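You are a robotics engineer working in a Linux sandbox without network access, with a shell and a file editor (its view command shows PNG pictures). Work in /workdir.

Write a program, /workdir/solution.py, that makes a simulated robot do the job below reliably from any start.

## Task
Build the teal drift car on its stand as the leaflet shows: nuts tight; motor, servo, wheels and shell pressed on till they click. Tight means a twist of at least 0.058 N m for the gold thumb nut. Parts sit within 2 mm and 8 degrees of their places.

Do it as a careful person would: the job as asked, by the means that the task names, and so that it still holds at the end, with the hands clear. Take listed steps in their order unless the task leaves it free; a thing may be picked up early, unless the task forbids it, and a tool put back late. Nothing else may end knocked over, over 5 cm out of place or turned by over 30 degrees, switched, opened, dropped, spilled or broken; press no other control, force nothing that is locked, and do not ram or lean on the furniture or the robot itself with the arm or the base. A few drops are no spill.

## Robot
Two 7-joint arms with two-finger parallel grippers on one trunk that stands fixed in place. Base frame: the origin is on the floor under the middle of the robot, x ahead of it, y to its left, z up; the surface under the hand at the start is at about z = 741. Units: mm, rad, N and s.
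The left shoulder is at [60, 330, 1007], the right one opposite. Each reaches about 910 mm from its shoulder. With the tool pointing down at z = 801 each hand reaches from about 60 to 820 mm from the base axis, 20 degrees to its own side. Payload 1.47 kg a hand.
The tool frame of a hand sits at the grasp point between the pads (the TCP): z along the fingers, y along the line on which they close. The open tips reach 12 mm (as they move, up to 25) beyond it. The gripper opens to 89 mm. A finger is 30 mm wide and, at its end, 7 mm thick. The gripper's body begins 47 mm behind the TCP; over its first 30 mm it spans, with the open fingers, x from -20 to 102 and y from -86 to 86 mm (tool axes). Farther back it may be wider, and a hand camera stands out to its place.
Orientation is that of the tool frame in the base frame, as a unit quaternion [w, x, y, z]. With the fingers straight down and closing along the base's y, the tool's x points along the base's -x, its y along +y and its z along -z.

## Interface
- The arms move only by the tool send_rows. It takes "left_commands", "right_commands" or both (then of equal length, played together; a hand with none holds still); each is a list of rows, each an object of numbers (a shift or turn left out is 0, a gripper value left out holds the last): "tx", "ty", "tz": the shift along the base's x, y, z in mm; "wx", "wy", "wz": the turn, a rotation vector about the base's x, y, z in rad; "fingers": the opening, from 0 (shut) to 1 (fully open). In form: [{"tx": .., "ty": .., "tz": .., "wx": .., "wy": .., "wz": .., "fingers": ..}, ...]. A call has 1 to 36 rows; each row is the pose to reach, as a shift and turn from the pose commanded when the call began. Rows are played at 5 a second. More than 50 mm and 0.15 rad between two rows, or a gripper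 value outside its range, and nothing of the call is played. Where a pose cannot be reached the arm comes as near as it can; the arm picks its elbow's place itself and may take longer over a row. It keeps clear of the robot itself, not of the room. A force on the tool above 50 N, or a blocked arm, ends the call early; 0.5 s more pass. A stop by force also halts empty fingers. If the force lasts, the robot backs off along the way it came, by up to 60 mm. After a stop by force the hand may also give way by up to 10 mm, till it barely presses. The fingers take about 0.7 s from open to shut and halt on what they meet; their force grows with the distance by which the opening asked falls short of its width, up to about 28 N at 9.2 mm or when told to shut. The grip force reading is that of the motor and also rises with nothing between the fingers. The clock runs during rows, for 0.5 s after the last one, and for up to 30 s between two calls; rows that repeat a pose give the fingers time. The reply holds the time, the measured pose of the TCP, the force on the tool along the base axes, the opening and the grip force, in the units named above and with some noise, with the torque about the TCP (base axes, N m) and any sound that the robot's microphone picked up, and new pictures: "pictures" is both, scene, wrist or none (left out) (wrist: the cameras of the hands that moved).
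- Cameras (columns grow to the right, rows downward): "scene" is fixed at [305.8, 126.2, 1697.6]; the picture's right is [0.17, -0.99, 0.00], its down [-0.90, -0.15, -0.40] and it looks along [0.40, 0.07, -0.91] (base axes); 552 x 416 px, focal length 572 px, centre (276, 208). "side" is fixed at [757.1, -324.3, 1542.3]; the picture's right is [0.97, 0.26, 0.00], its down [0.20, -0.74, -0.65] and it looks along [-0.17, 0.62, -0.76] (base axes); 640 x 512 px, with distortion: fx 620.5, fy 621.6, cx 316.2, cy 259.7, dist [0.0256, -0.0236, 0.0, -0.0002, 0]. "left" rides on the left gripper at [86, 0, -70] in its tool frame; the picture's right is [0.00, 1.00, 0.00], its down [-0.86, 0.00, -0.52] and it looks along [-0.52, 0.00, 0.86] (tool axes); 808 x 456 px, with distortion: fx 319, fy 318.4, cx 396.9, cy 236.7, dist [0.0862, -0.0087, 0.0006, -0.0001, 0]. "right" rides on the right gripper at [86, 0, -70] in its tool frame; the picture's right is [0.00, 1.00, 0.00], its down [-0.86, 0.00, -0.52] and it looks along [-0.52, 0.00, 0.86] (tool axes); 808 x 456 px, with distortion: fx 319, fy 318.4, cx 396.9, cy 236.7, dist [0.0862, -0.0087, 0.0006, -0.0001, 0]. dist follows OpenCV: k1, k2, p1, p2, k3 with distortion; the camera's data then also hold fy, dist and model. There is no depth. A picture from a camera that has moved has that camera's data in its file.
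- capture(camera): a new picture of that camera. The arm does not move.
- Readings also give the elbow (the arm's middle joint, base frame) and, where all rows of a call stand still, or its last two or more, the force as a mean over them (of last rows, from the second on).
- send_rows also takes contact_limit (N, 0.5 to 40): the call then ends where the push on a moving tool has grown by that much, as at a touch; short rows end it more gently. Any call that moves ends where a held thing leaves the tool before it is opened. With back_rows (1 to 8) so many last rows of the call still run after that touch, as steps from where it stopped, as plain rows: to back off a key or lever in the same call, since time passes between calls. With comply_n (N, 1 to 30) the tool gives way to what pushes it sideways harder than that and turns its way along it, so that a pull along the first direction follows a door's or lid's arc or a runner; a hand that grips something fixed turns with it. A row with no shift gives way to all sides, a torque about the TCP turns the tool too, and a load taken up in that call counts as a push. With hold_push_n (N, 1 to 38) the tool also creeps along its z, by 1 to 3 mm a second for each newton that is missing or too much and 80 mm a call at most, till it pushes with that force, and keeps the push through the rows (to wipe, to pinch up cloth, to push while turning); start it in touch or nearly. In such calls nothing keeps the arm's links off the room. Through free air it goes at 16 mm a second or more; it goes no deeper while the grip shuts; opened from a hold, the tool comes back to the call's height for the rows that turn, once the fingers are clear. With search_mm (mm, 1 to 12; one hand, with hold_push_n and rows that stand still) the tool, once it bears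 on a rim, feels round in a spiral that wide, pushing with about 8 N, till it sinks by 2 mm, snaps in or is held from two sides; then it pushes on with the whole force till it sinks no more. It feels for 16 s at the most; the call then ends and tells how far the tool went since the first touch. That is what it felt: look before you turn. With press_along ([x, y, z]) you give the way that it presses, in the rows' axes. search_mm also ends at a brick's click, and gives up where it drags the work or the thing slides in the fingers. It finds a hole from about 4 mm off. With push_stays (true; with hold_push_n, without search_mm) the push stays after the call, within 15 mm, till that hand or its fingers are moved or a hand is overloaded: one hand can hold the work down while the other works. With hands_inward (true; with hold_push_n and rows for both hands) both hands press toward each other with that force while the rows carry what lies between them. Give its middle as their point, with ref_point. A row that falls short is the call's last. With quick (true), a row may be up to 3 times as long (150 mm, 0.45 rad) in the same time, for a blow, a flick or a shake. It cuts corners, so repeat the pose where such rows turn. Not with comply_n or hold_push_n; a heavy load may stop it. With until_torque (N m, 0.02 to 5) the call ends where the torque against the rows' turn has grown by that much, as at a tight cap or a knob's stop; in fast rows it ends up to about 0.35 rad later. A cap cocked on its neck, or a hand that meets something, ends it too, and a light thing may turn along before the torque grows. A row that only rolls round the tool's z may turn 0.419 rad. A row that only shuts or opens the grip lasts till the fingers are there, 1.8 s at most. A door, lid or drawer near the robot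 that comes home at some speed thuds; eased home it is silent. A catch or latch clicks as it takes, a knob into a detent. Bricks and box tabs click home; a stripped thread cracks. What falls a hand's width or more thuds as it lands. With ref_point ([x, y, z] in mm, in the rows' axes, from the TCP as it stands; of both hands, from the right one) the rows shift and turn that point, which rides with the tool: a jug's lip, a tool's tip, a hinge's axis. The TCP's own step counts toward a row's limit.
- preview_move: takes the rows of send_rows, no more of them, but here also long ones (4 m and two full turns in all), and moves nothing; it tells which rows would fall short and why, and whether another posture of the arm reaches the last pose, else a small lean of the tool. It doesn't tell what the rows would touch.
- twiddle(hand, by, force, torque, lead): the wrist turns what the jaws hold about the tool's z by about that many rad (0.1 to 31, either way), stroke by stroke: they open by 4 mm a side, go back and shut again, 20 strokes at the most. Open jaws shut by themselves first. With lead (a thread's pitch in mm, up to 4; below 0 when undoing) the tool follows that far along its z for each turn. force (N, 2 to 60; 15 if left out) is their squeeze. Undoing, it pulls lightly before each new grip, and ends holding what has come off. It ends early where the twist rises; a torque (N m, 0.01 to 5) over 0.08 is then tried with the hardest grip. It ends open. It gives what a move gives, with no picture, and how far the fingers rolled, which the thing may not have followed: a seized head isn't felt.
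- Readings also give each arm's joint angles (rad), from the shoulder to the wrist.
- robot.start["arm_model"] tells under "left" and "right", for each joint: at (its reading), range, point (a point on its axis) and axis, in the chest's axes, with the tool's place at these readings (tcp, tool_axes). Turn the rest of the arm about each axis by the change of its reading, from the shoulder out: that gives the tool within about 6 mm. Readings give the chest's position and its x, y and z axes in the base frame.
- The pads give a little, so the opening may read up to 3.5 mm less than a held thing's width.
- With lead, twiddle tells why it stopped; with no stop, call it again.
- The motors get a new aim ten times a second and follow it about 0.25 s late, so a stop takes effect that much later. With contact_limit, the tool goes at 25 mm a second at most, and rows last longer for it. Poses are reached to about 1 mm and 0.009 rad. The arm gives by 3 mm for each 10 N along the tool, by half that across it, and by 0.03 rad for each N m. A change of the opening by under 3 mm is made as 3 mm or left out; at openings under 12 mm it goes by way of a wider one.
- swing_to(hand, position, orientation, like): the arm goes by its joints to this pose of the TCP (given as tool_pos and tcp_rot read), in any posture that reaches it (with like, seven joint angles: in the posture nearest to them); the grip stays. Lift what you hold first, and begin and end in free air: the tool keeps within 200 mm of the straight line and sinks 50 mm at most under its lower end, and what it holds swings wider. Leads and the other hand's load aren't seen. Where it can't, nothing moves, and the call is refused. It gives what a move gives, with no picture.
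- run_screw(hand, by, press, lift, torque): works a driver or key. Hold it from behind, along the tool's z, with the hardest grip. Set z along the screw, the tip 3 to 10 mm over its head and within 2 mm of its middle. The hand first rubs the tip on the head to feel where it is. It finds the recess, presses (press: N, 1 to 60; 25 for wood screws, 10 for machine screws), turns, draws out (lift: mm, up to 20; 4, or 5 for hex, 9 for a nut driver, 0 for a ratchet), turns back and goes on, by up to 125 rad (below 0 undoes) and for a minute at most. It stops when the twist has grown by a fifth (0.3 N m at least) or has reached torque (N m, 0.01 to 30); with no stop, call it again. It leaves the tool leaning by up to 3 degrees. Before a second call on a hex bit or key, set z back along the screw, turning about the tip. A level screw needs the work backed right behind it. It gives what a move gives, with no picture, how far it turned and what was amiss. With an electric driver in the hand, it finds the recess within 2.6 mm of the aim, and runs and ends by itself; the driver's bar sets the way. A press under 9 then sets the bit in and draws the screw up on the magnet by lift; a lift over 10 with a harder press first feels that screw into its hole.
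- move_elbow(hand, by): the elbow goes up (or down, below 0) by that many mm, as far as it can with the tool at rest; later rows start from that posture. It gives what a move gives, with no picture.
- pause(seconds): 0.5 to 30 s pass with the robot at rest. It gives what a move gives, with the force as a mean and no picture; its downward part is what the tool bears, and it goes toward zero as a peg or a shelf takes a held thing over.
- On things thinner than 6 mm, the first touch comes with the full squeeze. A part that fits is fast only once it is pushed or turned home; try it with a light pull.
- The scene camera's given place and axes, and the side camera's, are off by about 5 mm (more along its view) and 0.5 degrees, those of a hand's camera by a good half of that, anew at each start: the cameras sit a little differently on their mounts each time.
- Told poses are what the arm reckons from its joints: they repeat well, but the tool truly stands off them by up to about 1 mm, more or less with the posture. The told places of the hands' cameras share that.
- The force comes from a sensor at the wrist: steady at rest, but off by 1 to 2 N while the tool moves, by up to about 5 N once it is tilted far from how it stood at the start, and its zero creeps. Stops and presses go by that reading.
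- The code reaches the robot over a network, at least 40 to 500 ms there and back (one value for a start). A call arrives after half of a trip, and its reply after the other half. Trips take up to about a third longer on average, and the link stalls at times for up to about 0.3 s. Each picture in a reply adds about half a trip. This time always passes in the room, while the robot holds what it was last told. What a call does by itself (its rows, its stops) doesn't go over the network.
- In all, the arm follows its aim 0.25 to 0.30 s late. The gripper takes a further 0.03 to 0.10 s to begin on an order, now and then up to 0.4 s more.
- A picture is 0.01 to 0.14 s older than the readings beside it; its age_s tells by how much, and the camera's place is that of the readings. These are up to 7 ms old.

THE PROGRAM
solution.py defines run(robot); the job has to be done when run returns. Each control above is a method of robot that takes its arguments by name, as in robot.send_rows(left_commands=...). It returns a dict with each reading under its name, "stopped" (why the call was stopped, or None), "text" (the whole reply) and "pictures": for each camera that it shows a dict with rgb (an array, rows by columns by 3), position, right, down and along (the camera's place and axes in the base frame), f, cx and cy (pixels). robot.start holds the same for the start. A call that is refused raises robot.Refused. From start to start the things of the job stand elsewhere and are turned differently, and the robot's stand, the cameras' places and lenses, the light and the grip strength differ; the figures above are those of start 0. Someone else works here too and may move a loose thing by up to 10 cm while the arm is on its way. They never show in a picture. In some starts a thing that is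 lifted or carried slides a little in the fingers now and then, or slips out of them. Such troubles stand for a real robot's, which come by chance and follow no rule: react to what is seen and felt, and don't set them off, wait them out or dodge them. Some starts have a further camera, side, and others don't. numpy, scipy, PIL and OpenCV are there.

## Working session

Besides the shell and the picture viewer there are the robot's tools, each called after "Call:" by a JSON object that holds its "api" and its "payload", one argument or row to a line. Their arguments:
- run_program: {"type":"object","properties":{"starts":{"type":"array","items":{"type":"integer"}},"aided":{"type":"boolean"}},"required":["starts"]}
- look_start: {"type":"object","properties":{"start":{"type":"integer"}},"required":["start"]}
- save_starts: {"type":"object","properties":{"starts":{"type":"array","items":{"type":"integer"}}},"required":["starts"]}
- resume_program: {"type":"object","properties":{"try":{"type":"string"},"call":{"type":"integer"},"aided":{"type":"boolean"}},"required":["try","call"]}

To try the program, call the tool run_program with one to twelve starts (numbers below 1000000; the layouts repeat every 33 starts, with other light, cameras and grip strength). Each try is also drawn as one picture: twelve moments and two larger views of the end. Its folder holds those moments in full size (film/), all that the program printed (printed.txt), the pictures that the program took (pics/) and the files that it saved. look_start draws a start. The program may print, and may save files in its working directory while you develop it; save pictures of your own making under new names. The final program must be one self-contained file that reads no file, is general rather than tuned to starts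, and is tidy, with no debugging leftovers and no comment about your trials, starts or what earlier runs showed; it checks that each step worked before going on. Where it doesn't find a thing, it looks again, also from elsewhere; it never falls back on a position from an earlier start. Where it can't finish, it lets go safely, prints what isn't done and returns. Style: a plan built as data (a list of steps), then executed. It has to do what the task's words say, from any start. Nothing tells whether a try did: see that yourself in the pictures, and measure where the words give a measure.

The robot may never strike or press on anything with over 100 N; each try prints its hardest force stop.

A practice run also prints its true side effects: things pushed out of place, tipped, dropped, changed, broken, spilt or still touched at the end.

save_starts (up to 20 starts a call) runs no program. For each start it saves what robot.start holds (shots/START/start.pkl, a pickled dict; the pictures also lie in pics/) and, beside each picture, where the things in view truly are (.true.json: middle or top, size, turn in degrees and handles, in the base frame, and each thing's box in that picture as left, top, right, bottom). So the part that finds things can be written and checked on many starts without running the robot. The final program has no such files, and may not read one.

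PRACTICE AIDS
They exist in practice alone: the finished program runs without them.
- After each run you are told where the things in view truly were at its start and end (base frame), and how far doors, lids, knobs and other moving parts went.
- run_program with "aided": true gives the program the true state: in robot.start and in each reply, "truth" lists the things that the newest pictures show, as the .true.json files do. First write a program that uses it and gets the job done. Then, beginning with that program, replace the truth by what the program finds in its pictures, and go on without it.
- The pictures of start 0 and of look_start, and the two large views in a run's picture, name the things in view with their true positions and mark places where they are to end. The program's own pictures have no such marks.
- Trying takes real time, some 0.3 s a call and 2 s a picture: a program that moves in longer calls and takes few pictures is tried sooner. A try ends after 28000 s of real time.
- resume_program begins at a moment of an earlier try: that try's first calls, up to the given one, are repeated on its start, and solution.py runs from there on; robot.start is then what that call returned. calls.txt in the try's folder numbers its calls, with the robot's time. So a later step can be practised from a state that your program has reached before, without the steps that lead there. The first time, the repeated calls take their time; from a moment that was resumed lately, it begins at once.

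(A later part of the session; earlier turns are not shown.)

```bash
cd /workdir && cat src/e_arm.py
```

```text
# ---------------------------------------------------------------- boxes and the robot's own shape

class Boxes:
    """Oriented boxes, made from (x, y, z) ranges in a frame."""

    def __init__(self, spans=(), frame=np.eye(4)):
        spans = np.array(spans, float).reshape(-1, 3, 2)
        self.centres, self.halves = apply(frame, spans.mean(2)), np.ptp(spans, axis=2) / 2
        self.axes = np.broadcast_to(frame[:3, :3], (len(spans), 3, 3))

    def __add__(self, other):
        total = Boxes()
        for name in ('centres', 'halves', 'axes'):
            setattr(total, name, np.concatenate([getattr(self, name), getattr(other, name)]))
        return total

    def distance(self, points):
        """From each point to each box."""
        x, y, z = (abs(points @ axis.T - (axis * self.centres).sum(1)) - half
                   for axis, half in zip(self.axes.transpose(2, 0, 1), self.halves.T))
        outside = np.sqrt(np.maximum(x, 0) ** 2 + np.maximum(y, 0) ** 2 + np.maximum(z, 0) ** 2)
        return outside + np.minimum(np.maximum(np.maximum(x, y), z), 0)

    def clearance(self, spans, frames, most=20):
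        """The least gap to boxes with these ranges in each of the frames, by separating axes."""
        own = Boxes(spans)
        centres = own.centres @ frames[:, :3, :3].transpose(0, 2, 1) + frames[:, None, :3, 3]
        frame, mine, other = np.nonzero(self.distance(centres) - np.linalg.norm(own.halves, axis=1)[:, None] < most)
        turn = np.tensordot(frames[:, :3, :3], self.axes, (1, 1))[frame, :, other].transpose(1, 2, 0).copy()
        offset = np.einsum('nck,nc->kn', frames[frame, :3, :3], self.centres[other] - centres[frame, mine])
        a, b, size = own.halves.T[:, mine], self.halves.T[:, other], abs(turn)
        gaps = np.maximum(abs(offset) - a - (size * b).sum(1),
                          abs((offset[:, None] * turn).sum(0)) - b - (size * a[:, None]).sum(0)).max(0)
        near, one, two = gaps < most, [1, 2, 0], [2, 0, 1]
        turn, size, offset, a, b = turn[..., near], size[..., near], offset[:, None, near], a[:, None, near], b[:, near]
        edges = (abs(offset[two] * turn[one] - offset[one] * turn[two]) - a[one] * size[two] - a[two] * size[one]
                 - b[one] * size[:, two] - b[two] * size[:, one] - 1e-3) / np.sqrt(np.maximum(1 - size ** 2, 1e-8))
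        edges[size > 0.9999] = -np.inf
        least = np.full(len(frames), float(most))
        np.minimum.at(least, frame[near], np.maximum(gaps[near], edges.max((0, 1))))
        return least


WIDEST = 88.8
STRAIGHT = 0.62
CAMERA = pose((86.3, 0, -69.7), orthonormal(np.array([Y, (-0.856, 0, -0.517), (-0.517, 0, 0.856)]).T))
LINKS = [(1, (0, 0, 0), (0, 75, 0), 45), (1, (0, 70, 20), (0, 70, 110), 45), (1, (0, 70, 110), (0, 0, 190), 50),
         (2, (0, 0, 190), (52, 0, 293), 52), (3, (52, 0, 293), (52, 75, 293), 50), (3, (52, 75, 293), (0, 75, 370), 48),
         (3, (0, 75, 370), (-25, 0, 400), 48), (4, (-25, 0, 400), (-25, 0, 480), 45),
         (4, (-25, 0, 480), (-25, 68, 570), 32), (4, (-25, 62, 570), (-25, 62, 645), 36),
         (5, (-25, 0, 635), (-101, 0, 635), 50), (5, (-101, 0, 610), (-101, 0, 730), 42)]


def tip_depth(width):
    """How far the finger tips reach beyond the TCP at that opening."""
    return np.sqrt(55 ** 2 - (width / 2 - 8.93) ** 2) - 29.74


def pad_spans(narrow, wide):
    """The room that the pads take as they move between two openings, in the tool's frame."""
    depths = tip_depth(np.linspace(narrow, wide, 5))
    tip, root, inner, outer = depths.max(), depths.min() - 39, narrow / 2, wide / 2
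    layers = [(15, outer + 6.5, tip - 2.5), (12.5, outer + 6.5, tip), (8.5, outer + 11.5, tip - 7.5)]
    return [(both(x), (s * inner, s * y), (root, z)) for x, y, z in layers for s in (-1, 1)]


def hand_spans(narrow, wide):
    """The same for the whole hand; all but the pads are given some mm to spare."""
    tip = tip_depth(np.linspace(narrow, wide, 5)).max()
    levers = [(both(x), (s * (narrow / 2 - 1), s * (wide / 2 + y)), (-90, tip - z))
              for x, y, z in ((16, 21, 39), (16, 34, 47), (10, 52, 57)) for s in (-1, 1)]
    return pad_spans(narrow, wide) + levers + [
        (both(26), both(53), (-80, -44)), (both(36), both(53), (-160, -80)), ((-59, 0), both(20), (-125, -75)),
        ((0, 80), both(10), (-130, -82)), ((64, 107), both(19), (-102, -59))]


class Kinematics:
    """An arm's joints as screws, taken back to the posture in which all of them read zero."""

    def __init__(self, model, chest):
        self.limits = np.array(model['range'], float)
        self.set_screws(unit(np.array(model['axis'], float)), np.array(model['point'], float) + chest)
        back = self.links(-np.array([model['at']], float))[0]
        self.tool = back[6] @ pose(np.array(model['tcp']) + chest, orthonormal(np.array(model['tool_axes']).T))
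        self.set_screws((back[:, :3, :3] @ self.axes[..., None])[..., 0],
                        np.array([apply(frame, point) for frame, point in zip(back, self.points)]))
        self.shoulder = self.points[1]
        mirror = np.array([1, np.sign(self.shoulder[1]), 1])
        balls = [(link, *(self.shoulder + mirror * point), 1, radius)
                 for link, start, stop, radius in LINKS for point in np.linspace(start, stop, 4)]
        self.balls = np.array(balls)

    def set_screws(self, axes, points):
        self.axes, self.points, self.screws = axes, points, np.zeros((7, 4, 4))
        self.screws[:, :3, :3] = np.cross(np.eye(3), axes[:, None])
        self.screws[:, :3, 3] = np.cross(points, axes)

    def links(self, joints):
        """How each link has moved from the zero posture, for each row of joint angles."""
        angles = joints[..., None, None]
        moves = np.eye(4) + np.sin(angles) * self.screws + (1 - np.cos(angles)) * (self.screws @ self.screws)
        for k in range(1, 7):
            moves[:, k] = moves[:, k - 1] @ moves[:, k]
        return moves

    def forward(self, joints):
        """The tool's poses and Jacobians."""
        links = self.links(joints)
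        tools = links[:, 6] @ self.tool
        axes = (links[..., :3, :3] @ self.axes[..., None])[..., 0]
        points = (links[..., :3, :3] @ self.points[..., None])[..., 0] + links[..., :3, 3]
        return tools, np.concatenate([np.cross(axes, tools[:, None, :3, 3] - points), axes], 2).transpose(0, 2, 1)

    def seeds(self, goals, swivel):
        """Postures to start the search from: elbow up, the tool down and turned like the goal."""
        side, away = self.axes[0, 2], goals[:, :3, 3] - self.shoulder
        joints = np.tile([0, 0.5, swivel, 1.5, 0, 1.1, 0], (len(goals), 1))
        joints[:, 0] = np.sign(side) * heading(away.T) - 0.7 * swivel
        relative = self.forward(joints)[0][:, :3, :3].transpose(0, 2, 1) @ goals[:, :3, :3]
        roll = np.arctan2(relative[:, 1, 0] - relative[:, 0, 1], relative[:, 0, 0] + relative[:, 1, 1])
        joints[:, 6] = roll * np.sign(self.axes[6] @ self.tool[:3, 2])
        return joints

    def solve(self, goals, joints, rounds=12):
        """Postures for the goals that keep the third joint of the given ones, and which of them get there."""
        joints, free = np.array(joints, float), [0, 1, 3, 4, 5, 6]
        for _ in range(rounds):
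            tools, slopes = self.forward(joints)
            slopes = slopes[:, :, free] / np.repeat([300, 1], 3)[:, None]
            errors = np.c_[(goals[:, :3, 3] - tools[:, :3, 3]) / 300,
                           Rotation.from_matrix(goals[:, :3, :3] @ tools[:, :3, :3].transpose(0, 2, 1)).as_rotvec()]
            across, size = slopes.transpose(0, 2, 1), (errors ** 2).sum(1)
            step = np.linalg.solve(across @ slopes + (1e-4 + 0.1 * size[:, None, None]) * np.eye(6),
                                   across @ errors[..., None])[..., 0]
            joints[:, free] += step / np.maximum(1, abs(step).max(1, keepdims=True) / 0.5)
            joints = np.clip(joints, self.limits[:, 0] + 0.1, self.limits[:, 1] - 0.1)
            joints[:, 3] = np.maximum(joints[:, 3], STRAIGHT)
        return joints, size < 1e-6

    def gaps(self, joints, boxes):
        """The gap to the boxes all along the arm's links, for each posture."""
        centres = self.links(joints)[:, self.balls[:, 0].astype(int), :3] @ self.balls[:, 1:5, None]
        return boxes.distance(centres[..., 0]).min(2) - self.balls[:, 5]


# ---------------------------------------------------------------- moving an arm

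class Arm:
    """One arm: where it was sent (`aim`), where it is (`tool`), what it holds (`load`), feels and hears.

    The told place of its camera is truer than that of its tool; `bias` carries the one over to the other.
    """

    def __init__(self, robot, hand):
        self.robot, self.hand = robot, hand
        self.model = Kinematics(robot.start['arm_model'][hand], np.round(robot.start['chest position']))
        self.mount, self.calibrated = np.eye(4), False
        self.zero, self.bias, self.load, self.sounds = np.zeros(3), np.zeros(3), None, []
        self.note(robot.start)
        self.aim, self.opening = self.tool, WIDEST

    def note(self, reply):
        def read(name):
            return np.array(reply[f'{self.hand}_{name}'], float)

        self.tool = pose(read('tool_pos') + self.bias, Rotation.from_quat(np.roll(read('tcp_rot'), -1)).as_matrix())
        self.joints, self.width = read('joint angles'), float(read('gripper_width'))
        self.raw_force, self.torque, self.stopped = read('wrist_force'), read('ft_torque'), reply.get('stopped')
        self.sounds += re.findall('[a-z]+', str(reply.get('heard') or ''))

    def call(self, control, may_stop=False, **arguments):
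        try:
            self.note(getattr(self.robot, control)(**arguments))
        except self.robot.Refused as refusal:
            raise Refusal(f'a move was refused ({refusal})') from None
        if self.load and ('left the tool' in (self.stopped or '') or self.width < self.load.grip.width - 7):
            self.aim, self.load.held, self.load = self.tool, None, None
            raise Mishap('the part slipped out of the fingers')
        if self.stopped and not may_stop:
            self.aim = self.tool
            raise Trouble(self.stopped.split(';')[0])

    @property
    def force(self):
        return self.raw_force - self.zero

    @property
    def clicked(self):
        return bool({'snap', 'click'} & set(self.sounds))

    def tare(self):
        self.zero = self.raw_force

    def follow(self, path, openings=(), **limits):
        """Sends the tool through these poses, one a row. Returns whether it got to the end within the limits."""
        rows = [dict(zip(('tx', 'ty', 'tz', 'wx', 'wy', 'wz'), np.r_[
            target[:3, 3] - self.aim[:3, 3], rotvec(target[:3, :3] @ self.aim[:3, :3].T)].tolist())) for target in path]
        for row, opening in zip(rows, openings):
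            self.opening = float(np.clip(opening, 0, WIDEST))
            row['fingers'] = self.opening / WIDEST
        self.call('send_rows', bool(limits), **{f'{self.hand}_commands': rows}, **limits)
        if self.stopped:
            passed = [at for ends in zip([self.aim] + path, path) for at in [ends[0]] + self.line(*ends, 1, 0.01)]
            path = [min(passed, key=lambda at: np.linalg.norm(step_between(at, self.tool)))]
        self.aim = path[-1]
        return not self.stopped

    @staticmethod
    def line(start, stop, speed, turn_step=0.12):
        """The poses of a straight move at that many mm a second."""
        shift, turn = stop[:3, 3] - start[:3, 3], rotvec(stop[:3, :3] @ start[:3, :3].T)
        count = int(np.ceil(max(np.linalg.norm(shift) * 5 / speed, np.linalg.norm(turn) / turn_step, 1)))
        return [pose(start[:3, 3] + shift * k / count, rot(turn * k / count) @ start[:3, :3])
                for k in range(1, count + 1)]

    def move(self, *goals, speed=100, **limits):
        path = [self.aim]
        for goal in goals:
            path += self.line(path[-1], goal, speed)
        path = path[1:] + path[-1:]
        return all(self.follow(path[k:k + 36], **limits) for k in range(0, len(path), 36))

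    def grip(self, opening):
        self.follow([self.aim] * 2, [opening] * 2)

    def swing(self, goal, joints):
        """Goes to a pose and posture by the joints or, where that is refused, along the same way by rows."""
        quaternion = np.roll(Rotation.from_matrix(goal[:3, :3]).as_quat(), 1)
        try:
            self.call('swing_to', hand=self.hand, position=(goal[:3, 3] - self.bias).tolist(),
                      orientation=quaternion.tolist(), like=joints.tolist())
        except Refusal:
            note('  REFUSED', self.joints, joints)  # DEV
            self.move(*self.model.forward(np.linspace(self.joints, joints, 9))[0][1:-1], goal)
            if np.linalg.norm(step_between(self.tool, goal)) > 8:
                self.aim = self.tool
                raise
        self.aim = goal

    def twiddle(self, by, torque, lead):
        """Turns what is between the fingers, and lets go. Returns whether the twist rose to that torque."""
        self.call('twiddle', True, hand=self.hand, by=float(by), torque=torque, lead=lead)
        self.aim, self.opening = self.tool, self.width
        return 'rose to the torque' in (self.stopped or '')

    def lean(self, push, square):
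        """Changes the aim so that the tool pushes with that force, and keeps it turned like `square`."""
        change, along = push + self.force, self.tool[:3, 2]
        slopes = self.model.forward(self.joints[None])[1][0]
        give = slopes @ slopes[:3].T @ change / 1e6
        shift = give[:3] + 0.15 * change + 0.1 * along * (along @ change)
        turn = rot(give[3:] + 0.7 * rotvec(square[:3, :3] @ self.tool[:3, :3].T))
        self.move(pose(self.aim[:3, 3] + shift, turn @ self.aim[:3, :3]), speed=15)

    def look(self):
        """A picture from the hand's camera, with the fingers as screens."""
        view = View(self.robot.capture(camera=self.hand)['pictures'][self.hand], self.mount)
        view.tool = view.told @ inv(CAMERA)
        change = view.tool[:3, 3] - self.tool[:3, 3]
        self.tool, self.aim, self.bias = view.tool, shifted(self.aim, change), self.bias + change
        fingers = [block(*span, 'black') for span in hand_spans(self.width, self.width)[:10]]
        view.screens = [(Shape(fingers, spacing=50), view.tool)]
        return view
```

```bash
cd /workdir && cat src/f_plan.py
```

```text
# ---------------------------------------------------------------- the workplace

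FINGERS_DOWN = np.diag([1.0, -1, -1])
TABLE_LEVEL, NEAR_EDGE = 742, 300
HOVER = 45
PAD_SETBACK = 1.2
MOST_FALL = 14
SHOVE = 30
PINCH = 2  # how far the finger tips aim into the mat to pinch up something thin


@dataclass(eq=False)
class Thing:
    """Something that was seen, and what it rests in. While a hand has it by a grip, `held` is its pose in the
    tool's frame; once it is on the car, `seat` tells where."""
    kind: Kind
    frame: np.ndarray
    views: list = field(default_factory=list)
    support: 'Thing' = None
    grip: Grip = None
    held: np.ndarray = None
    seat: 'Seat' = None

    @property
    def middle(self):
        return apply(self.frame, self.kind.middle)

    def rest(self):
        """The way in which it lies on the table."""
        ups = (self.frame @ self.kind.turns())[:, 2, :3]
        return max(self.kind.rests, key=lambda rest: (ups @ rest[2, :3]).max() - rest[2, 3])

    def better_rests(self):
        """The ways to lie that are nearer to the kind's first and best one."""
        best = self.kind.rests[0][2, :3]
        return [rest for rest in self.kind.rests if (rest - self.rest())[2, :3] @ best > 0.5]

    def boxes(self):
        return Boxes(self.kind.spans, self.frame)


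class Room:
    """The stand with what is round it, the things on the table, and the tool's poses in which the fingers missed."""
    MAT = ((-165, 185), both(340))
    STAND_HEIGHT = 55

    def __init__(self, car):
        self.car, self.level, self.things, self.missed = car, car[2, 3] - self.STAND_HEIGHT, [], []

    def furniture(self, pinch=0):
        """The table, the wall, the leaflets that lean back behind the mat, and the next workplace."""
        corner = pose((*self.car[:2, 3], self.level))
        flat = [(both(900), both(1500), (-100, -pinch)), (both(900), (355, 500), (0, 1200)),
                ((-180, 205), (-1500, -412), (0, 50)), ((85, 160), (-480, -412), (0, 175))]
        leaning = [((0, 150), span, (0, 350)) for span in (both(190), (-900, -470))]
        return Boxes(flat, corner) + Boxes(leaning, corner @ pose((205, 0, -2), Y * 38 * DEG))

    def standing(self, without=None):
        """The car and the other things."""
        others = [thing.boxes() for thing in self.things if thing is not without and thing.held is None]
        return sum(others, Boxes(CHASSIS.spans, self.car))

    def obstacles(self, without=None):
        return self.furniture(self.pinch(without) if without else 0) + self.standing(without)

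    def pinch(self, thing):
        return (PINCH + self.level - self.surface(thing.middle)) * (thing.middle[2] < self.level + 2.2)

    def screens(self, *without):
        """What may stand between a camera and the thing looked at."""
        return [(CHASSIS.shape, self.car)] + [(thing.kind.shape, thing.frame) for thing in self.things
                                              if thing not in without and thing.held is None]

    def count(self, kind):
        return sum(thing.kind is kind for thing in self.things)

    def loose(self, kind):
        return [thing for thing in self.things if thing.kind is kind and not thing.seat and thing.held is None]

    def holds(self, place):
        """Whether a place is on this workplace's part of the table."""
        x, y = (place - self.car[:3, 3])[:2]
        return -395 < y < 355 and NEAR_EDGE < place[0] and x < 215

    def ways_out(self, thing):
        """How a thing may swerve as it is lifted: not at all, or away from the car where it lies close to that."""
        x, y, z = thing.middle - self.car[:3, 3]
        away = np.array([x - np.clip(x, -45, 45), y, 0])
        room_left = np.linalg.norm(away) - thing.kind.size / 2
        return [0 * away] + [slope * unit(away) for slope, near in ((1.5, 55), (5, 20)) if room_left < near and z < 0]

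    def mat_margin(self, place):
        """How far inside the mat's edge a place is."""
        return min(min(at - low, high - at) for at, (low, high) in zip(place - self.car[:3, 3], self.MAT))

    def surface(self, place):
        return self.level - 2 * (self.mat_margin(place) < 0)


# ---------------------------------------------------------------- grasps and ways

@dataclass
class Stance:
    """An arm at a thing: the thing's pose, the tool's pose in the thing's frame, the tool's path from there
    to where it hovers, and the posture at that hover."""
    arm: Arm
    frame: np.ndarray
    grasp: np.ndarray
    path: np.ndarray
    joints: np.ndarray
    cost: float
    thing: Thing = None
    grip: Grip = None
    opening: float = WIDEST
    settles: bool = False


def grasps(kind, grip, pitches, offsets, slides=(0,)):
    """Tool poses on a grip, in the part's frame, and what each costs for the part of the faces that it misses.

    The tool is pitched about the grip's axis and offset along its own x, at places slid along the faces' length.
    """
    across, length = np.eye(3)[grip.axis], np.ptp(grip.face, axis=0)
    offset, depth = (np.ravel(values) for values in np.meshgrid(offsets, grip.depths))
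    poses, costs = [], []
    for side, pitch, slide in itertools.product((1, -1) if kind.spins == 1 else (1,), pitches, slides):
        along = rot(across * pitch * DEG) @ -Z
        axes = np.array([np.cross(side * across, along), side * across, along]).T
        middle = grip.face.mean(0) + slide * np.eye(3)[length.argmax()]
        face = (grip.face - middle) @ axes
        sideways, deep = 15 - abs(face[:, 0] - offset[:, None]), depth[:, None] - PAD_SETBACK - face[:, 2]
        share = np.mean(np.clip(np.minimum(sideways, deep) + 0.5, 0, 1) * np.clip((sideways + deep - 1) / 2, 0, 1), 1)
        for k in np.flatnonzero(((share > 0.3) | (share * grip.area > 45)) & (abs(slide) < length.max() / 2)):
            poses.append(pose(middle + axes @ [offset[k], 0, depth[k] - tip_depth(grip.width)], axes))
            costs.append(3 * (1 - share[k]) + 0.05 * (abs(offset[k]) + abs(slide)))
    return np.array(poses), np.array(costs)


def hand_costs(obstacles, spans, passed, least):
    """What it costs to bring the hand through each row of poses: infinite where it has less room than `least`."""
    gaps = np.full(len(passed), 4.0)
    for k in range(passed.shape[1]):
        index = np.flatnonzero(gaps > least)
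        gaps[index] = np.minimum(gaps[index], obstacles.clearance(spans, passed[index, k], 4))
    return np.where(gaps > least, 1.6 * ((4 - gaps) / 3.5) ** 3, np.inf)


def sight_costs(obstacles, tools, targets):
    """What it costs that something stands between the hand's camera and what it is to look at."""
    eyes = (tools @ CAMERA)[:, :3, 3]
    points = targets[:, None] + np.linspace(0.2, 0.8, 9)[:, None] * (eyes - targets)[:, None]
    return 1.5 * np.clip(1 - obstacles.distance(points).min((1, 2)) / 12, 0, 1)


def arm_costs(arm, room, tools, hovers):
    """What it costs the arm to be at each tool pose and its hover, and its posture at the hover."""
    costs, postures, furniture = np.full(len(tools), np.inf), np.zeros((len(tools), 7)), room.furniture()
    in_reach = np.ones(len(tools), bool)
    for swivel in (0, -0.4, 0.4, -0.8, 0.8, -1.2):
        index = np.flatnonzero(in_reach & (costs > abs(swivel) + 0.2))
        if not len(index):
            break
        down, there = arm.model.solve(tools[index], arm.model.seeds(tools[index], swivel))
        up, above = arm.model.solve(hovers[index], down, 6)
        gap = np.minimum(arm.model.gaps(down, furniture), arm.model.gaps(up, furniture)).min(1)
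        bend = np.minimum(down[:, 3], up[:, 3])
        cost = (abs(swivel) + np.clip(1 - (gap - 14) / 10, 0, 1) + 4 * np.maximum(abs(down[:, 6]) - 2.7, 0)
                + 3 * np.maximum(0.85 - bend, 0))
        better = there & above & (gap > 14) & (cost < costs[index])
        costs[index[better]], postures[index[better]], in_reach[index] = cost[better], up[better], bend > STRAIGHT
    return costs, postures


def stances(arm, room, thing, frames, grasp_poses, costs, spans, way=None, aside=(0, 0, 0), window=0.5, least=0.3):
    """The stances for a thing at one of these poses and in one of these grasps, down to `window` behind the best.

    `way` holds the shifts by which the thing leaves a seat. Without it the thing is on the table, and leaves
    upward, then back along the tool and `aside`.
    """
    if not len(grasp_poses):
        return []
    tools = (frames[None] @ grasp_poses[:, None]).reshape(-1, 4, 4)
    tilt = np.arccos(np.clip(-tools[:, 2, 2], -1, 1))
    totals = np.broadcast_to(costs.reshape(len(grasp_poses), -1), (len(grasp_poses), len(frames))).ravel()
    totals = totals + np.where(tilt < 95 * DEG, 1.2 * tilt + 1.5 * tilt ** 2, np.inf)
    for off in (inv(missed) @ tools for missed in room.missed if way is None):
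        totals += 2 * (np.linalg.norm(off[:, :3, 3], axis=1) < 20) * (off[:, [0, 1, 2], [0, 1, 2]].min(1) > 0.93)
    order, obstacles, found = np.argsort(totals)[:np.isfinite(totals).sum()], room.obstacles(thing), []
    for index in np.split(order, range(300, len(order), 300)):
        if not len(index) or totals[index[0]] > min([stance.cost for stance in found], default=np.inf) + window:
            break
        passed, carried = (np.repeat(at[:, None], 4 if way is None else len(way) + 1, 1)
                           for at in (tools[index], frames[index % len(frames)]))
        back = unit(Z * 0.3 + aside - tools[index, None, :3, 2])
        for poses in (passed, carried):
            poses[:, 1:, :3, 3] += Z * 12 + back * [[0], [16], [HOVER - 12]] if way is None else way
        totals[index] += hand_costs(obstacles, spans, passed, least + 0.5 * (way is None))
        if way is None:
            totals[index] += hand_costs(obstacles, thing.kind.spans, carried[:, 2:], 0.5)
        index, passed = index[np.isfinite(totals[index])], passed[np.isfinite(totals[index])]
        extra, postures = arm_costs(arm, room, passed[:, 0], passed[:, -1])
        if way is None:
            extra += sight_costs(obstacles, passed[:, 1], frames[index % len(frames), :3] @ [*thing.kind.middle, 1])
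        found += [Stance(arm, frames[k % len(frames)], grasp_poses[k // len(frames)], path, joints, totals[k] + more)
                  for k, path, joints, more in zip(index, passed, postures, extra) if np.isfinite(more)]
    return sorted(found, key=lambda stance: stance.cost)


def cheapest_grasps(found):
    """The different grasps among these stances, each with its least cost."""
    best = {}
    for stance in found:
        best.setdefault(stance.grasp.tobytes(), stance)
    return np.array([s.grasp for s in best.values()]).reshape(-1, 4, 4), np.array([s.cost for s in best.values()])


def route(arm, room, goal, joints):
    """Poses and postures to swing through so that the arm, the hand and its load keep clear."""
    obstacles, furniture = room.obstacles(), room.furniture()
    spans = hand_spans(min(arm.width, arm.opening), max(arm.width, arm.opening))

    def gaps(tools):
        gap = obstacles.clearance(spans, tools)
        return np.minimum(gap, obstacles.clearance(arm.load.kind.spans, tools @ arm.load.held)) if arm.load else gap

    def raised(frame, posture):
        inward = unit((arm.model.shoulder - frame[:3, 3]) * [1, 1, 0])
        frames = [shifted(frame, up * Z + back * inward) for up, back in ((25, 0), (55, 0), (40, 15), (120, 30))]
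        high = pose((480, 0.55 * arm.model.shoulder[1], room.level + 250), frame[:3, :3])
        frames = np.array(frames + [high, pose(high[:3, 3], FINGERS_DOWN)])
        postures, there = arm.model.solve(frames, np.vstack([[posture] * 5, arm.model.seeds(frames[5:], 0)]), 25)
        return list(zip(frames[there], postures[there]))

    def risk(start, stop):
        """Zero where the swing has all the room wanted, which is less near the two ends of the way."""
        postures = np.linspace(start, stop, 30)
        tools = arm.model.forward(postures)[0]
        if not (arm.model.gaps(postures, furniture) > link_gaps).all():
            return np.inf
        wanted = (end_gaps - 2 + 0.3 * np.linalg.norm(tools[:, None, :3, 3] - ends[:, :3, 3], axis=2)).min(1)
        room_left = gaps(tools)
        if (room_left < min(end_gaps.min() - 2, 1.5)).any():
            return np.inf
        return max((np.minimum(wanted, 16) - room_left).max(), 0)

    nodes = [(arm.tool, arm.joints), (goal, joints)]
    ends, end_postures = (np.array(column) for column in zip(*nodes))
    end_gaps, link_gaps = gaps(ends), np.minimum(arm.model.gaps(end_postures, furniture).min(0) - 4, 10)
    nodes += raised(*nodes[0]) + raised(*nodes[1])
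    queue, done = [(0, [0], True)], set()
    while queue:
        length, path, checked = heapq.heappop(queue)
        here = path[-1]
        if here in done or np.isinf(length):
            continue
        if not checked:
            heapq.heappush(queue, (length + risk(nodes[path[-2]][1], nodes[here][1]), path, True))
            continue
        if here == 1:
            return [nodes[k] for k in path[1:]]
        done.add(here)
        for k in set(range(len(nodes))) - done:
            rise = abs(nodes[k][0][2, 3] - nodes[here][0][2, 3])
            cost = 0.4 + abs(nodes[k][1] - nodes[here][1]).max() + rise / 100
            heapq.heappush(queue, (length + cost, path + [k], False))
    raise Trouble('no clear way for the arm')


@dataclass(eq=False)
class Seat:
    """Where a part goes, in the car's frame. The part first meets it `entry` mm out, and has found its way in
    once it is less than `caught` mm out; the fingers bring it to `short` mm out. Then the grasps to consider,
    and the force to feel the way in with."""
    kind: Kind
    frame: np.ndarray
    entry: float
    caught: float
    short: float = 0
    out: np.ndarray = field(default_factory=lambda: Z)
    grips: int = 1
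    pitches: tuple = tuple(range(-50, 51, 10))
    offsets: tuple = (0, -3, 3, -6, 6, -9, 9)
    push: float = 5

    def way(self, car):
        """The shifts by which the part comes off, the last one to where it hovers."""
        clear = self.out * (self.entry + 2.5)
        lift = Z * (22 if self.out[2] else 34)
        return np.array([clear / 2, clear, clear + lift / 2, clear + lift]) @ car[:3, :3].T


def seat_stances(arm, room, thing, seat, grasp_poses, costs, width, window=0.5, least=0.3):
    frames = room.car @ shifted(seat.frame, seat.out * seat.short) @ thing.kind.turns()
    return stances(arm, room, thing, frames, grasp_poses, costs, hand_spans(width, width + 5), seat.way(room.car),
                   window=window, least=least)


def take_stances(arm, room, thing, grip, grasp_poses, costs, window=0.5):
    """The ways to take a thing where it lies by one of these grasps, best first."""
    leans = np.array(grip.leans) * DEG
    pivot = pose(Z * (tip_depth(grip.width) - np.mean(grip.depths)))
    rolls = np.array([pivot @ pose(turn=X * lean) @ inv(pivot) for lean in leans])
    grasp_poses, costs = (grasp_poses[:, None] @ rolls).reshape(-1, 4, 4), (costs[:, None] + 8 * abs(leans)).ravel()
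    found = []
    for (spare, penalty), aside in itertools.product(((12, 0), (6, 0.7)), room.ways_out(thing)):
        opening = min(grip.width + spare, WIDEST)
        options = stances(arm, room, thing, thing.frame @ thing.kind.turns(), grasp_poses,
                          costs + penalty + 0.3 * aside.any(), hand_spans(grip.width, opening), aside=aside, window=window)
        found += [replace(stance, thing=thing, grip=grip, opening=opening) for stance in options]
    return sorted(found, key=lambda stance: stance.cost)


def direct_takes(arm, room, things, seat):
    """The ways to take one of these things so that it can go straight on the seat, best first."""
    found = []
    for grip in seat.kind.grips[:seat.grips]:
        options = seat_stances(arm, room, things[0], seat, *grasps(seat.kind, grip, seat.pitches, seat.offsets),
                               grip.width, 2.5)
        for thing in things if options else ():
            found += take_stances(arm, room, thing, grip, *cheapest_grasps(options))
    return sorted(found, key=lambda stance: stance.cost)


def free_spots(room, thing, shoulder):
    """Places in front of the stand with much room round them and within easy reach of that shoulder, best first."""
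    spots = np.array([(x, y, 0) for x in range(430, 700, 15) for y in range(-260, 190, 15)], float)
    spots += [0, room.car[1, 3], room.level + 25]
    size = np.linalg.norm(np.ptp(thing.kind.shape.corners, axis=0)[:2]) / 2
    gaps = room.standing(thing).distance(spots).min(1) - size
    margins = np.array([room.mat_margin(spot) for spot in spots])
    costs = (np.maximum(70 - gaps, 0) / 15 + 0.7 * (margins < 0) + 3 * (abs(margins) < 0.6 * size + 6)
             + np.linalg.norm((spots - thing.middle)[:, :2], axis=1) / 400
             + np.maximum(np.linalg.norm((spots - shoulder)[:, :2], axis=1) - 660, 0) / 10)
    chosen = []
    for k in np.argsort(costs):
        if gaps[k] > 10 and all(np.linalg.norm(spots[k] - spot) > 60 for spot, _ in chosen):
            chosen.append((spots[k], costs[k]))
    return [(np.array([*spot[:2], room.surface(spot)]), cost) for spot, cost in chosen[:6]]


def laid(kind, rest, place, yaw):
    """The pose of a thing that lies in that way with its middle over the place."""
    turn = rot(Z * yaw) @ rest[:3, :3]
    return pose(place - (turn @ kind.middle) * [1, 1, 0] + Z * (rest[2, 3] - (kind.shape.corners @ turn[2]).min()), turn)


def tipping_angle(kind, rest, axis):
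    """How far a thing that lies in that way may lean about one of its axes and still settle back."""
    frame = laid(kind, rest, 0 * Z, 0)
    corners = apply(frame, kind.shape.corners)
    foot = corners[corners[:, 2] < 0.3] @ np.cross(Z, frame[:3, axis])
    return np.arctan2(abs(foot).max(), apply(frame, kind.middle)[2])


def lay_stances(arm, room, thing, rest, grip, grasp_poses, costs, shoulder):
    """The best ways to lay a thing down in that way, with room round it and handy for that shoulder.

    Where the hand would meet the table first, it lets go with the thing leaning or a little short.
    """
    kind, spans, spots = thing.kind, hand_spans(grip.width, grip.width + 8), free_spots(room, thing, shoulder)
    table, releases, found = Boxes([(both(500), both(500), (-99, 0))]), [], []
    for lean in (0, -0.4, 0.4, -0.75, 0.75):
        leaning = rest @ pose(turn=np.eye(3)[grip.axis] * lean * tipping_angle(kind, rest, grip.axis))
        falls = 2 * np.ceil(np.maximum(1 - table.clearance(spans, laid(kind, leaning, 0 * Z, 0) @ grasp_poses), 0) / 2)
        releases += [(bool(lean or fall) + 1.5 * abs(lean) + 0.25 * fall, leaning, fall, falls == fall)
                     for fall in np.unique(falls[falls <= MOST_FALL])]
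    for penalty, leaning, fall, chosen in sorted(releases, key=lambda release: release[0]) if spots else ():
        if found and found[0].cost < penalty + costs[chosen].min() + 1:
            continue
        frames = np.array([laid(kind, leaning, place + fall * Z, yaw * DEG) for place, _ in spots for yaw in range(0, 360, 30)])
        extra = np.repeat([cost for _, cost in spots], 12) + [0.25 * kind.apart(thing.frame, at)[1] for at in frames]
        options = stances(arm, room, thing, frames, grasp_poses[chosen], costs[chosen, None] + extra + penalty, spans, window=0)
        found = sorted(found + [replace(stance, settles=penalty > 0) for stance in options[:1]], key=lambda stance: stance.cost)
    return found


def relocation(arms, room, thing, rest, thorough):
    """The best stances to take a thing where it lies and to lay it in that way where the first arm has it handy."""
    least, best = np.inf, None
    pitches, offsets = (range(-180, 180, 5), range(-14, 15, 2)) if thorough else (range(-180, 180, 10), range(-10, 11, 5))
    for arm, grip in itertools.product(arms, thing.kind.grips):
        penalty = 1.5 * (arm is not arms[0])
        if penalty + 1.5 < least and abs(rest[2, grip.axis]) < 0.5:
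            poses, costs = grasps(thing.kind, grip, pitches, offsets, (0, -15, 15))
            lean = 0 if rest is thing.rest() else 0.75 * tipping_angle(thing.kind, rest, grip.axis)
            tilts = np.maximum(np.arccos(np.clip(-poses[:, :3, 2] @ rest[2, :3], -1, 1)) - lean, 0)
            upward = tilts < (80 if lean else 70 if thorough else 60) * DEG
            takes = take_stances(arm, room, thing, grip, poses[upward], costs[upward] + penalty, 4 if lean else 0.8)
            lays = lay_stances(arm, room, thing, rest, grip, *cheapest_grasps(takes), arms[0].model.shoulder)
            if lays and lays[0].cost < least:
                least, best = lays[0].cost, (next(t for t in takes if np.allclose(t.grasp, lays[0].grasp)), lays[0])
    return best


def shoves(arms, room, thing):
    """The ways to shove a thing to where it has more room, with the side of the shut fingers, best first."""
    corners, obstacles, found = apply(thing.frame, thing.kind.shape.corners), room.obstacles(thing), []
    standing = room.standing(thing)
    for yaw in range(0, 360, 20):
        frame = pose(thing.middle, Z * yaw * DEG)
        along, local = frame[:3, 1], apply(inv(frame), corners)
        passed = np.array([shifted(thing.frame, 2 * Z + along * by) for by in np.linspace(0, SHOVE, 6)])
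        gaps = obstacles.clearance(thing.kind.spans, passed)
        if gaps.min() < min(gaps[0], 1) - 1.5 or not room.holds(thing.middle + 2 * SHOVE * along):
            continue
        xs, ys, zs = zip(local.min(0), local.max(0))
        poses, costs = grasps(thing.kind, flat_grip(1, [ys[0] + SHOVE - 6.5] * 2, zs, xs), range(-60, 61, 10), range(-15, 16, 3))
        poses, costs = np.vstack([poses, poses @ pose(turn=Z * np.pi)]), np.tile(costs, 2)
        costs += 0.1 * (SHOVE - standing.clearance(thing.kind.spans, passed[-1:], SHOVE)) + along[0]
        way = np.array([-along * (SHOVE + 8) * share + Z * up for share, up in ((0.3, 0), (0.6, 0), (1, 0), (1, 20), (1, HOVER))])
        for arm in arms:
            found += stances(arm, room, thing, frame[None], poses, costs + 1.5 * (arm is not arms[0]), hand_spans(0, 0),
                             way, window=0, least=1)[:1]
    return sorted(found, key=lambda stance: stance.cost)


def viewpoints(arm, room, place, size):
    """Poses and postures from which the hand's camera sees a place aslant and from all round, and what they cost."""
    leans = [rot(Y * pitch * DEG) @ rot(X * roll * DEG) for pitch in (-40, -20, 0, 20, 40) for roll in (-25, 0, 25)]
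    tools = np.array([pose(place, rot(Z * yaw * DEG) @ lean @ FINGERS_DOWN) @ pose((x, 0, -size / 2 - z))
                      for yaw in range(0, 360, 30) for lean in leans for x, z in ((0, 35), (25, 35), (0, 75))])
    obstacles = room.obstacles()
    tools = tools[(obstacles.clearance(hand_spans(WIDEST, WIDEST), tools) > 12) & (unit((tools @ CAMERA)[:, :3, 3] - place)[:, 2] > 0.45)]
    rays = (tools @ CAMERA)[:, :3, 3] - place
    costs, postures = arm_costs(arm, room, tools, tools)
    costs += (3 * sight_costs(obstacles, tools, np.tile(place, (len(tools), 1))) + np.linalg.norm(rays, axis=1) / 50
              + 6 * abs(unit(rays)[:, 2] - 0.7) + 2 * (1 + tools[:, 2, 2]))
    chosen, total = [], 0
    for _ in range(4):
        total += costs.min(initial=np.inf)
        if np.isfinite(total):
            chosen.append(costs.argmin())
            costs = costs + 12 * np.maximum(unit(rays) @ unit(rays[chosen[-1]]) - 0.4, 0)
    return total, [(tools[k], postures[k]) for k in sorted(chosen, key=lambda k: postures[k, 6])]
```

```bash
cd /workdir && cat src/g_find.py
```

```text
# ---------------------------------------------------------------- finding things

LEAST_EVIDENCE, GOOD_EVIDENCE, SURE_EVIDENCE = 0.2, 0.35, 0.42
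MIRRORING = {'gold'}
TELLING = 5  # how much more a small piece of another colour counts: it tells which way round a part lies


def sampled(image, pixels):
    pixels = pixels.astype(np.float32)
    return cv2.remap(image, pixels[..., 0], pixels[..., 1], cv2.INTER_LINEAR)


def find_car(views, around, reach, step):
    """The chassis as a dark cross with two blue blocks on it, within reach of a place."""
    def grid(xs, ys, z):
        return [(x, y, z) for x in xs for y in ys]

    blocks = grid((-50, -41, 42, 50), (-6, 0, 6), 14.9)
    plate = grid((-68, -58, -32, -8, 12, 34, 62), (-10, 10), FLOOR) + grid((-8, 12), (-19, 19), FLOOR)
    beside = grid((-80, 80), (-10, 10), 0) + grid((-62, 66), (-25, 25), 0)
    places = np.array(grid(*[np.arange(-reach, reach, step)] * 2, 0)) + around
    scores = sum(sign * sampled(view.match(colour), view.project(places[:, None] + points)).mean(1) for view in views
                 for sign, colour, points in ((2, 'azure', blocks), (1, 'black', plate), (-1, 'black', beside)))
    return fit_edges(views, CHASSIS.shape, pose(places[scores.argmax()]), (3, 3, 1, 0.5, 0.5, 3))


def fill(image, pixels, value):
    cv2.fillConvexPoly(image, cv2.convexHull(np.round(16 * pixels).astype(np.int32)), value, shift=4)


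def outlines(view, shape, frame):
    """Each solid of a shape with its corners in the picture, the farthest first."""
    corners = apply(frame, shape.corners)
    stops = np.cumsum([solid.ends.size // 3 for solid in shape.solids])[:-1]
    parts = zip(shape.solids, np.split(corners, stops), np.split(view.project(corners), stops))
    return sorted(parts, key=lambda part: -np.linalg.norm(part[1].mean(0) - view.eye))


class Search:
    """Looks for one kind of part by its colours. What known things cover above that level, or in the same colour,
    counts for nothing."""

    def __init__(self, kind, views, screens, level):
        self.kind, self.views, self.screens, self.open = kind, views, screens, {}
        self.colours = sorted({solid.colour for solid in kind.shape.solids} & {*PAINTS, 'black'})
        for view in views:
            self.open[view] = np.ones(view.size[::-1], np.float32)
            for screen in view.screens + screens:
                for solid, corners, pixels in outlines(view, *screen):
                    if corners[:, 2].max() > level or solid.colour == kind.colour:
                        fill(self.open[view], pixels, 0)

    def evidence(self, view, frame, reach=0):
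        """For each shift of up to `reach` px: the pixels for the part less those against it, and how many show."""
        parts = outlines(view, self.kind.shape, frame)
        pixels = np.vstack([part[2] for part in parts])
        low, high = np.floor(pixels.min(0)).astype(int) - 4, np.ceil(pixels.max(0)).astype(int) + 5
        labels = np.zeros((high - low)[::-1], np.uint8)
        for solid, _, pixels in parts:
            fill(labels, pixels - low, 2 + self.colours.index(solid.colour) if solid.colour in self.colours else 1)
        for patch in self.kind.shape.patches:
            if patch.normal @ (apply(inv(frame), view.eye) - patch.outline[0]) > 0:
                fill(labels, view.project(apply(frame, patch.outline)) - low, 1)
        rim = (cv2.dilate(labels, np.ones((7, 7))) > 0) & (labels == 0)

        def crop(image):
            return cv2.warpAffine(image, np.c_[np.eye(2), reach - low], tuple(high - low + 2 * reach), flags=0)

        def summed(values, mask):
            return cv2.matchTemplate(shown * values, mask.astype(np.float32), cv2.TM_CCORR)

        shown = crop(self.open[view])
        total = 0
        for k, colour in enumerate(self.colours):
            match = crop(view.match(colour))
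            weight = 1 if colour in (self.kind.colour, 'black') else TELLING
            total += weight * summed(match if colour in MIRRORING else 1.5 * match - 0.5, labels == 2 + k)
        return total - summed(crop(view.match(self.kind.colour)), rim), summed(1, labels > 1)

    def score(self, frame):
        """The evidence of all views in square mm, and as a share of what should show."""
        middle, sums = apply(frame, self.kind.middle), np.zeros(2)
        for view in self.views:
            if (abs(view.project(middle) / view.size - 0.5) < 0.52).all():
                sums += np.ravel(self.evidence(view, frame)) / view.scale(middle) ** 2
        return sums[0], sums[0] / (sums[1] + 0.15 * self.kind.area)

    def blobs(self, level):
        """Patches of the part's colour, the largest first: their view and their middle on that level."""
        found = []
        for view in self.views:
            mask = cv2.morphologyEx((view.match(self.kind.colour) * self.open[view] > 0.5).astype(np.uint8),
                                    cv2.MORPH_OPEN, np.ones((2, 2)))
            _, _, stats, centres = cv2.connectedComponentsWithStats(cv2.morphologyEx(mask, cv2.MORPH_CLOSE, np.ones((4, 4))))
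            places = view.on_level(centres, level)
            shares = stats[:, 4] / view.scale(places) ** 2 / self.kind.area
            found += [(share, view, place) for share, place in zip(shares[1:], places[1:]) if 0.2 < share < 3]
        return [blob[1:] for blob in sorted(found, key=lambda blob: -min(blob[0], 1 / blob[0]))]

    def guesses(self, view, frames, count=4):
        """The likeliest of these poses in one view, each moved on its level to where it fits best."""
        found = []
        for frame in frames:
            middle = apply(frame, self.kind.middle)
            reach = int(0.35 * self.kind.size * view.scale(middle))
            _, best, _, at = cv2.minMaxLoc(self.evidence(view, frame, reach)[0])
            found.append((best, shifted(frame, view.on_level(view.project(middle) + at - reach, middle[2])[0] - middle)))
        return self.unlike([frame for _, frame in sorted(found, key=lambda guess: -guess[0])], count)

    def placed(self, place, turns, reach, views, floor):
        """The part in each of these turns, moved within reach of a place to where it fits the views best; best first."""
        offsets = np.array(list(itertools.product(np.linspace(-reach, reach, 17), repeat=3)))
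        shifts = [np.round(view.project(place + offsets) - view.project(place)).astype(int) for view in views]
        found = []
        for turn in turns:
            frame = pose(place - turn @ self.kind.middle, turn)
            total = -100 * np.maximum(floor - 1 - apply(frame, self.kind.shape.corners)[:, 2].min() - offsets[:, 2], 0)
            for view, shift in zip(views, shifts):
                far = abs(shift).max()
                total += self.evidence(view, frame, far)[0][shift[:, 1] + far, shift[:, 0] + far] / view.scale(place) ** 2
            found.append((total.max(), shifted(frame, offsets[total.argmax()])))
        return [frame for _, frame in sorted(found, key=lambda guess: -guess[0])]

    def unlike(self, frames, count):
        """The first of these poses that are turned differently from one another."""
        chosen = []
        for frame in frames:
            if len(chosen) < count and all(self.kind.apart(frame, other)[1] > 0.6 for other in chosen):
                chosen.append(frame)
        return chosen


def settle(room, kind, views, frame, screens, far, lying=True):
    """Refines the pose of a thing on the table, up to about `far` mm; over the mat's edge it may lie aslant."""
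    middle = apply(frame, kind.middle)
    level = lying and not -kind.size / 2 < room.mat_margin(middle) < 3
    spread = freedoms(frame, (far, far, 0.2, 0.3, 0.3, 3 * far) if level else (far, far, 1, 4, 4, 3 * far))
    reach = far * max(view.scale(middle) for view in views if view.shows(middle)[0] or view is views[-1])
    return fit_edges(views, kind.shape, frame, spread, screens, np.geomspace(max(reach, 2.5), 1.5, 4))[0]


def evidence(kind, views, frame, screens=()):
    """The share of a part's colours that shows where it would be in that pose."""
    return Search(kind, views, list(screens), apply(frame, kind.middle)[2]).score(frame)[1]


def spokes_side(views, frame, screens):
    """Above zero where the white spokes of a wheel are on the side that its z points to; the other face is dark."""
    rings, total = np.vstack([circle(0 * Z, radius, 2, 24) for radius in (2, 4, 6, 8)]), 0
    for view in views:
        facing = unit(apply(inv(frame), view.eye))[2]
        points = apply(frame, np.c_[rings, np.full(len(rings), 4.25 * np.sign(facing))])
        if abs(facing) > 0.2 and view.shows(points, screens).all():
            total += facing * np.clip(sampled(view.hsv()[2], view.project(points)[None]).mean() - 0.31, -0.12, 0.12)
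    return total


def pattern_side(kind, views, frame, screens):
    """The same for the fins or the print on top of a part whose bottom is plain."""
    half, total = np.ptp(kind.shape.corners, axis=0) / 2, 0
    x, y = np.meshgrid(np.arange(-0.75 * half[0], 0.75 * half[0], 0.3), np.linspace(-0.5, 0.5, 5) * half[1])
    for view, side in itertools.product(views, (1, -1)):
        face = np.stack([x, y, 0 * x + half[2] * (1 + side)], -1)
        facing, points = side * unit(apply(inv(frame), view.eye) - face.mean((0, 1)))[2], apply(frame, face)
        shown = view.shows(points.reshape(-1, 3), screens).reshape(x.shape)
        if facing > 0.25 and shown.mean() > 0.4:
            values = sampled(view.hsv()[2], view.project(points))
            contrast = abs(values - cv2.blur(values, (11, 1)))[shown].mean() / values[shown].mean()
            total += side * facing * np.clip(np.log(contrast / 0.022 + 1e-6), -1, 1)
    return total


def find_in_rack(room, rack, views):
    """The wheels that stand in a rack."""
    screens = room.screens(rack)
    frames = [rack.frame @ pose((x, 0, 16.45), X * np.pi / 2) for x in both(22.1)]
    frames = [frame for frame in frames if evidence(WHEEL, views, frame, screens) > LEAST_EVIDENCE]
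    sides = np.array([spokes_side(views, frame, screens) for frame in frames])
    return [Thing(WHEEL, frame @ (UPRIGHT if side + 0.3 * sides.sum() > 0 else OVER), list(views), rack)
            for frame, side in zip(frames, sides)]


def find_lying(room, kind, views, count):
    """Up to that many things of a kind that lie on the table the right way up, the surest first."""
    if count <= 0:
        return []
    screens, rests = room.screens(), [rest for rest in kind.rests if rest[2, 2] > 0.9 or rest is kind.rests[0]]
    level = room.level + kind.middle[2] - kind.shape.corners[:, 2].min() + max(rest[2, 3] for rest in rests)
    search, found = Search(kind, views, screens, level), []

    def known(place, things):
        return any(np.linalg.norm((place - thing.middle)[:2]) < 0.5 * kind.size for thing in things)

    for view, place in search.blobs(level):
        if not room.holds(place) or known(place, [thing for share, thing in found if share > GOOD_EVIDENCE]):
            continue
        place[2] = room.surface(place)
        options = []
        for rest in rests:
            yaws = np.arange(0, 360 / kind.spins if abs(rest[2, 2]) > 0.9 else 360, 15) * DEG
            options += search.guesses(view, [laid(kind, rest, place, yaw) for yaw in yaws], 2)
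        scored = sorted(((*search.score(frame), frame) for frame in options), key=lambda option: -option[0])
        if scored[0][1] > LEAST_EVIDENCE / 2:
            options = [settle(room, kind, views, frame, screens, 2.5) for _, _, frame in scored[:3]]
            frame = max(options, key=lambda frame: search.score(frame)[0] * (1 + 0.05 * (frame[2, 2] > 0.9)))
            found.append((search.score(frame)[1], Thing(kind, frame, list(views))))
    chosen = []
    for share, thing in sorted(found, key=lambda pair: -pair[0]):
        if share > GOOD_EVIDENCE and not known(thing.middle, chosen):
            chosen.append(thing)
    return chosen[:count]


def orientations(kind, step):
    """Turns, that many degrees apart, over all the ways in which a part can lie and that differ in outline."""
    tilts = np.arange(0, 181 if kind.spins == 1 or kind is NUT else 91, step) * DEG
    return [rot(Z * yaw) @ rot(X * tilt) @ rot(Z * spin * DEG) for tilt in tilts
            for yaw in np.linspace(0, 2 * np.pi, max(round(360 / step * np.sin(tilt)), 1), endpoint=False)
            for spin in np.arange(0, 360 / kind.spins, step)]


def suspects(room, kind, views):
    """Places on the table or on the car where a lost part may lie, the likeliest first."""
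    found, chosen = [], []
    for level in (room.level + 8, room.car[2, 3] + 8, room.car[2, 3] + 20):
        search, tried = Search(kind, views, room.screens(), level), []
        for _, place in search.blobs(level):
            there = room.holds(place) if level < room.car[2, 3] else (abs(place - room.car[:3, 3]) < (85, 40, 99)).all()
            seen = [view for view in views if view.shows(place)[0]]
            if there and len(tried) < 12 and all(np.linalg.norm(place - other) > 12 for other in tried):
                tried.append(place)
                frame = search.placed(place, orientations(kind, 45), 8, seen, room.surface(place))[0]
                found.append((search.score(frame)[1], apply(frame, kind.middle)))
    for share, place in sorted(found, key=lambda pair: -pair[0]):
        if share > LEAST_EVIDENCE / 2 and all(np.linalg.norm(place - other) > kind.size for other in chosen):
            chosen.append(place)
            note('   suspect', share, place)  # DEV
    return chosen


def laid_flat(room, thing):
    """The pose next to a thing's in which it lies flat on the table."""
    rest, frames = thing.rest(), thing.frame @ thing.kind.turns()
    turn = frames[np.argmax(frames[:, 2, :3] @ rest[2, :3]), :3, :3] @ rest[:3, :3].T
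    return laid(thing.kind, rest, np.array([*thing.middle[:2], room.surface(thing.middle)]), heading(turn[:, 0]))


def find_fallen(room, kind, views, place):
    """The part that lies in any way near a place, from close views all round, and the evidence for it."""
    screens = room.screens()
    search, options = Search(kind, views, screens, place[2] + 3), []
    nearby = [rot(0.2 * np.array(way)) for way in itertools.product((0, -1, 1), (0, -1, 1), (0, -1, 1)[:1 + 2 * (kind.spins < 3)])]
    for frame in search.unlike(search.placed(place, orientations(kind, 30), 12, views, room.level - 2), 5):
        frame = search.placed(apply(frame, kind.middle), [frame[:3, :3] @ turn for turn in nearby], 4, views, room.level - 2)[0]
        for start in [frame] + [kind.turned_over(frame)] * (kind is NUT):
            frame, edges = fit_edges(views, kind.shape, start, (1.5, 1.5, 1.5, 8, 8, 8), screens, (4, 3, 2, 1.5))
            options.append((search.score(frame)[0] * (1 + 0.3 * edges), frame))
    frame = max(options, key=lambda option: option[0])[1]
    if (spokes_side(views, frame, screens) if kind is WHEEL else
            pattern_side(kind, views, frame, screens) if kind in (CONTROLLER, BATTERY) else 0) < 0:
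        frame = fit_edges(views, kind.shape, kind.turned_over(frame), (1, 1, 1, 4, 4, 4), screens, (3, 2, 1.5))[0]
    thing = Thing(kind, frame, list(views))
    flat = laid_flat(room, thing)
    distance, angle = kind.apart(frame, flat)
    if distance < 3 and angle < 12 * DEG:
        flat = settle(room, kind, views, flat, screens, 1.5)
        thing.frame = flat if search.score(flat)[0] > 0.93 * search.score(frame)[0] else frame
    return thing, search.score(thing.frame)[1]
```

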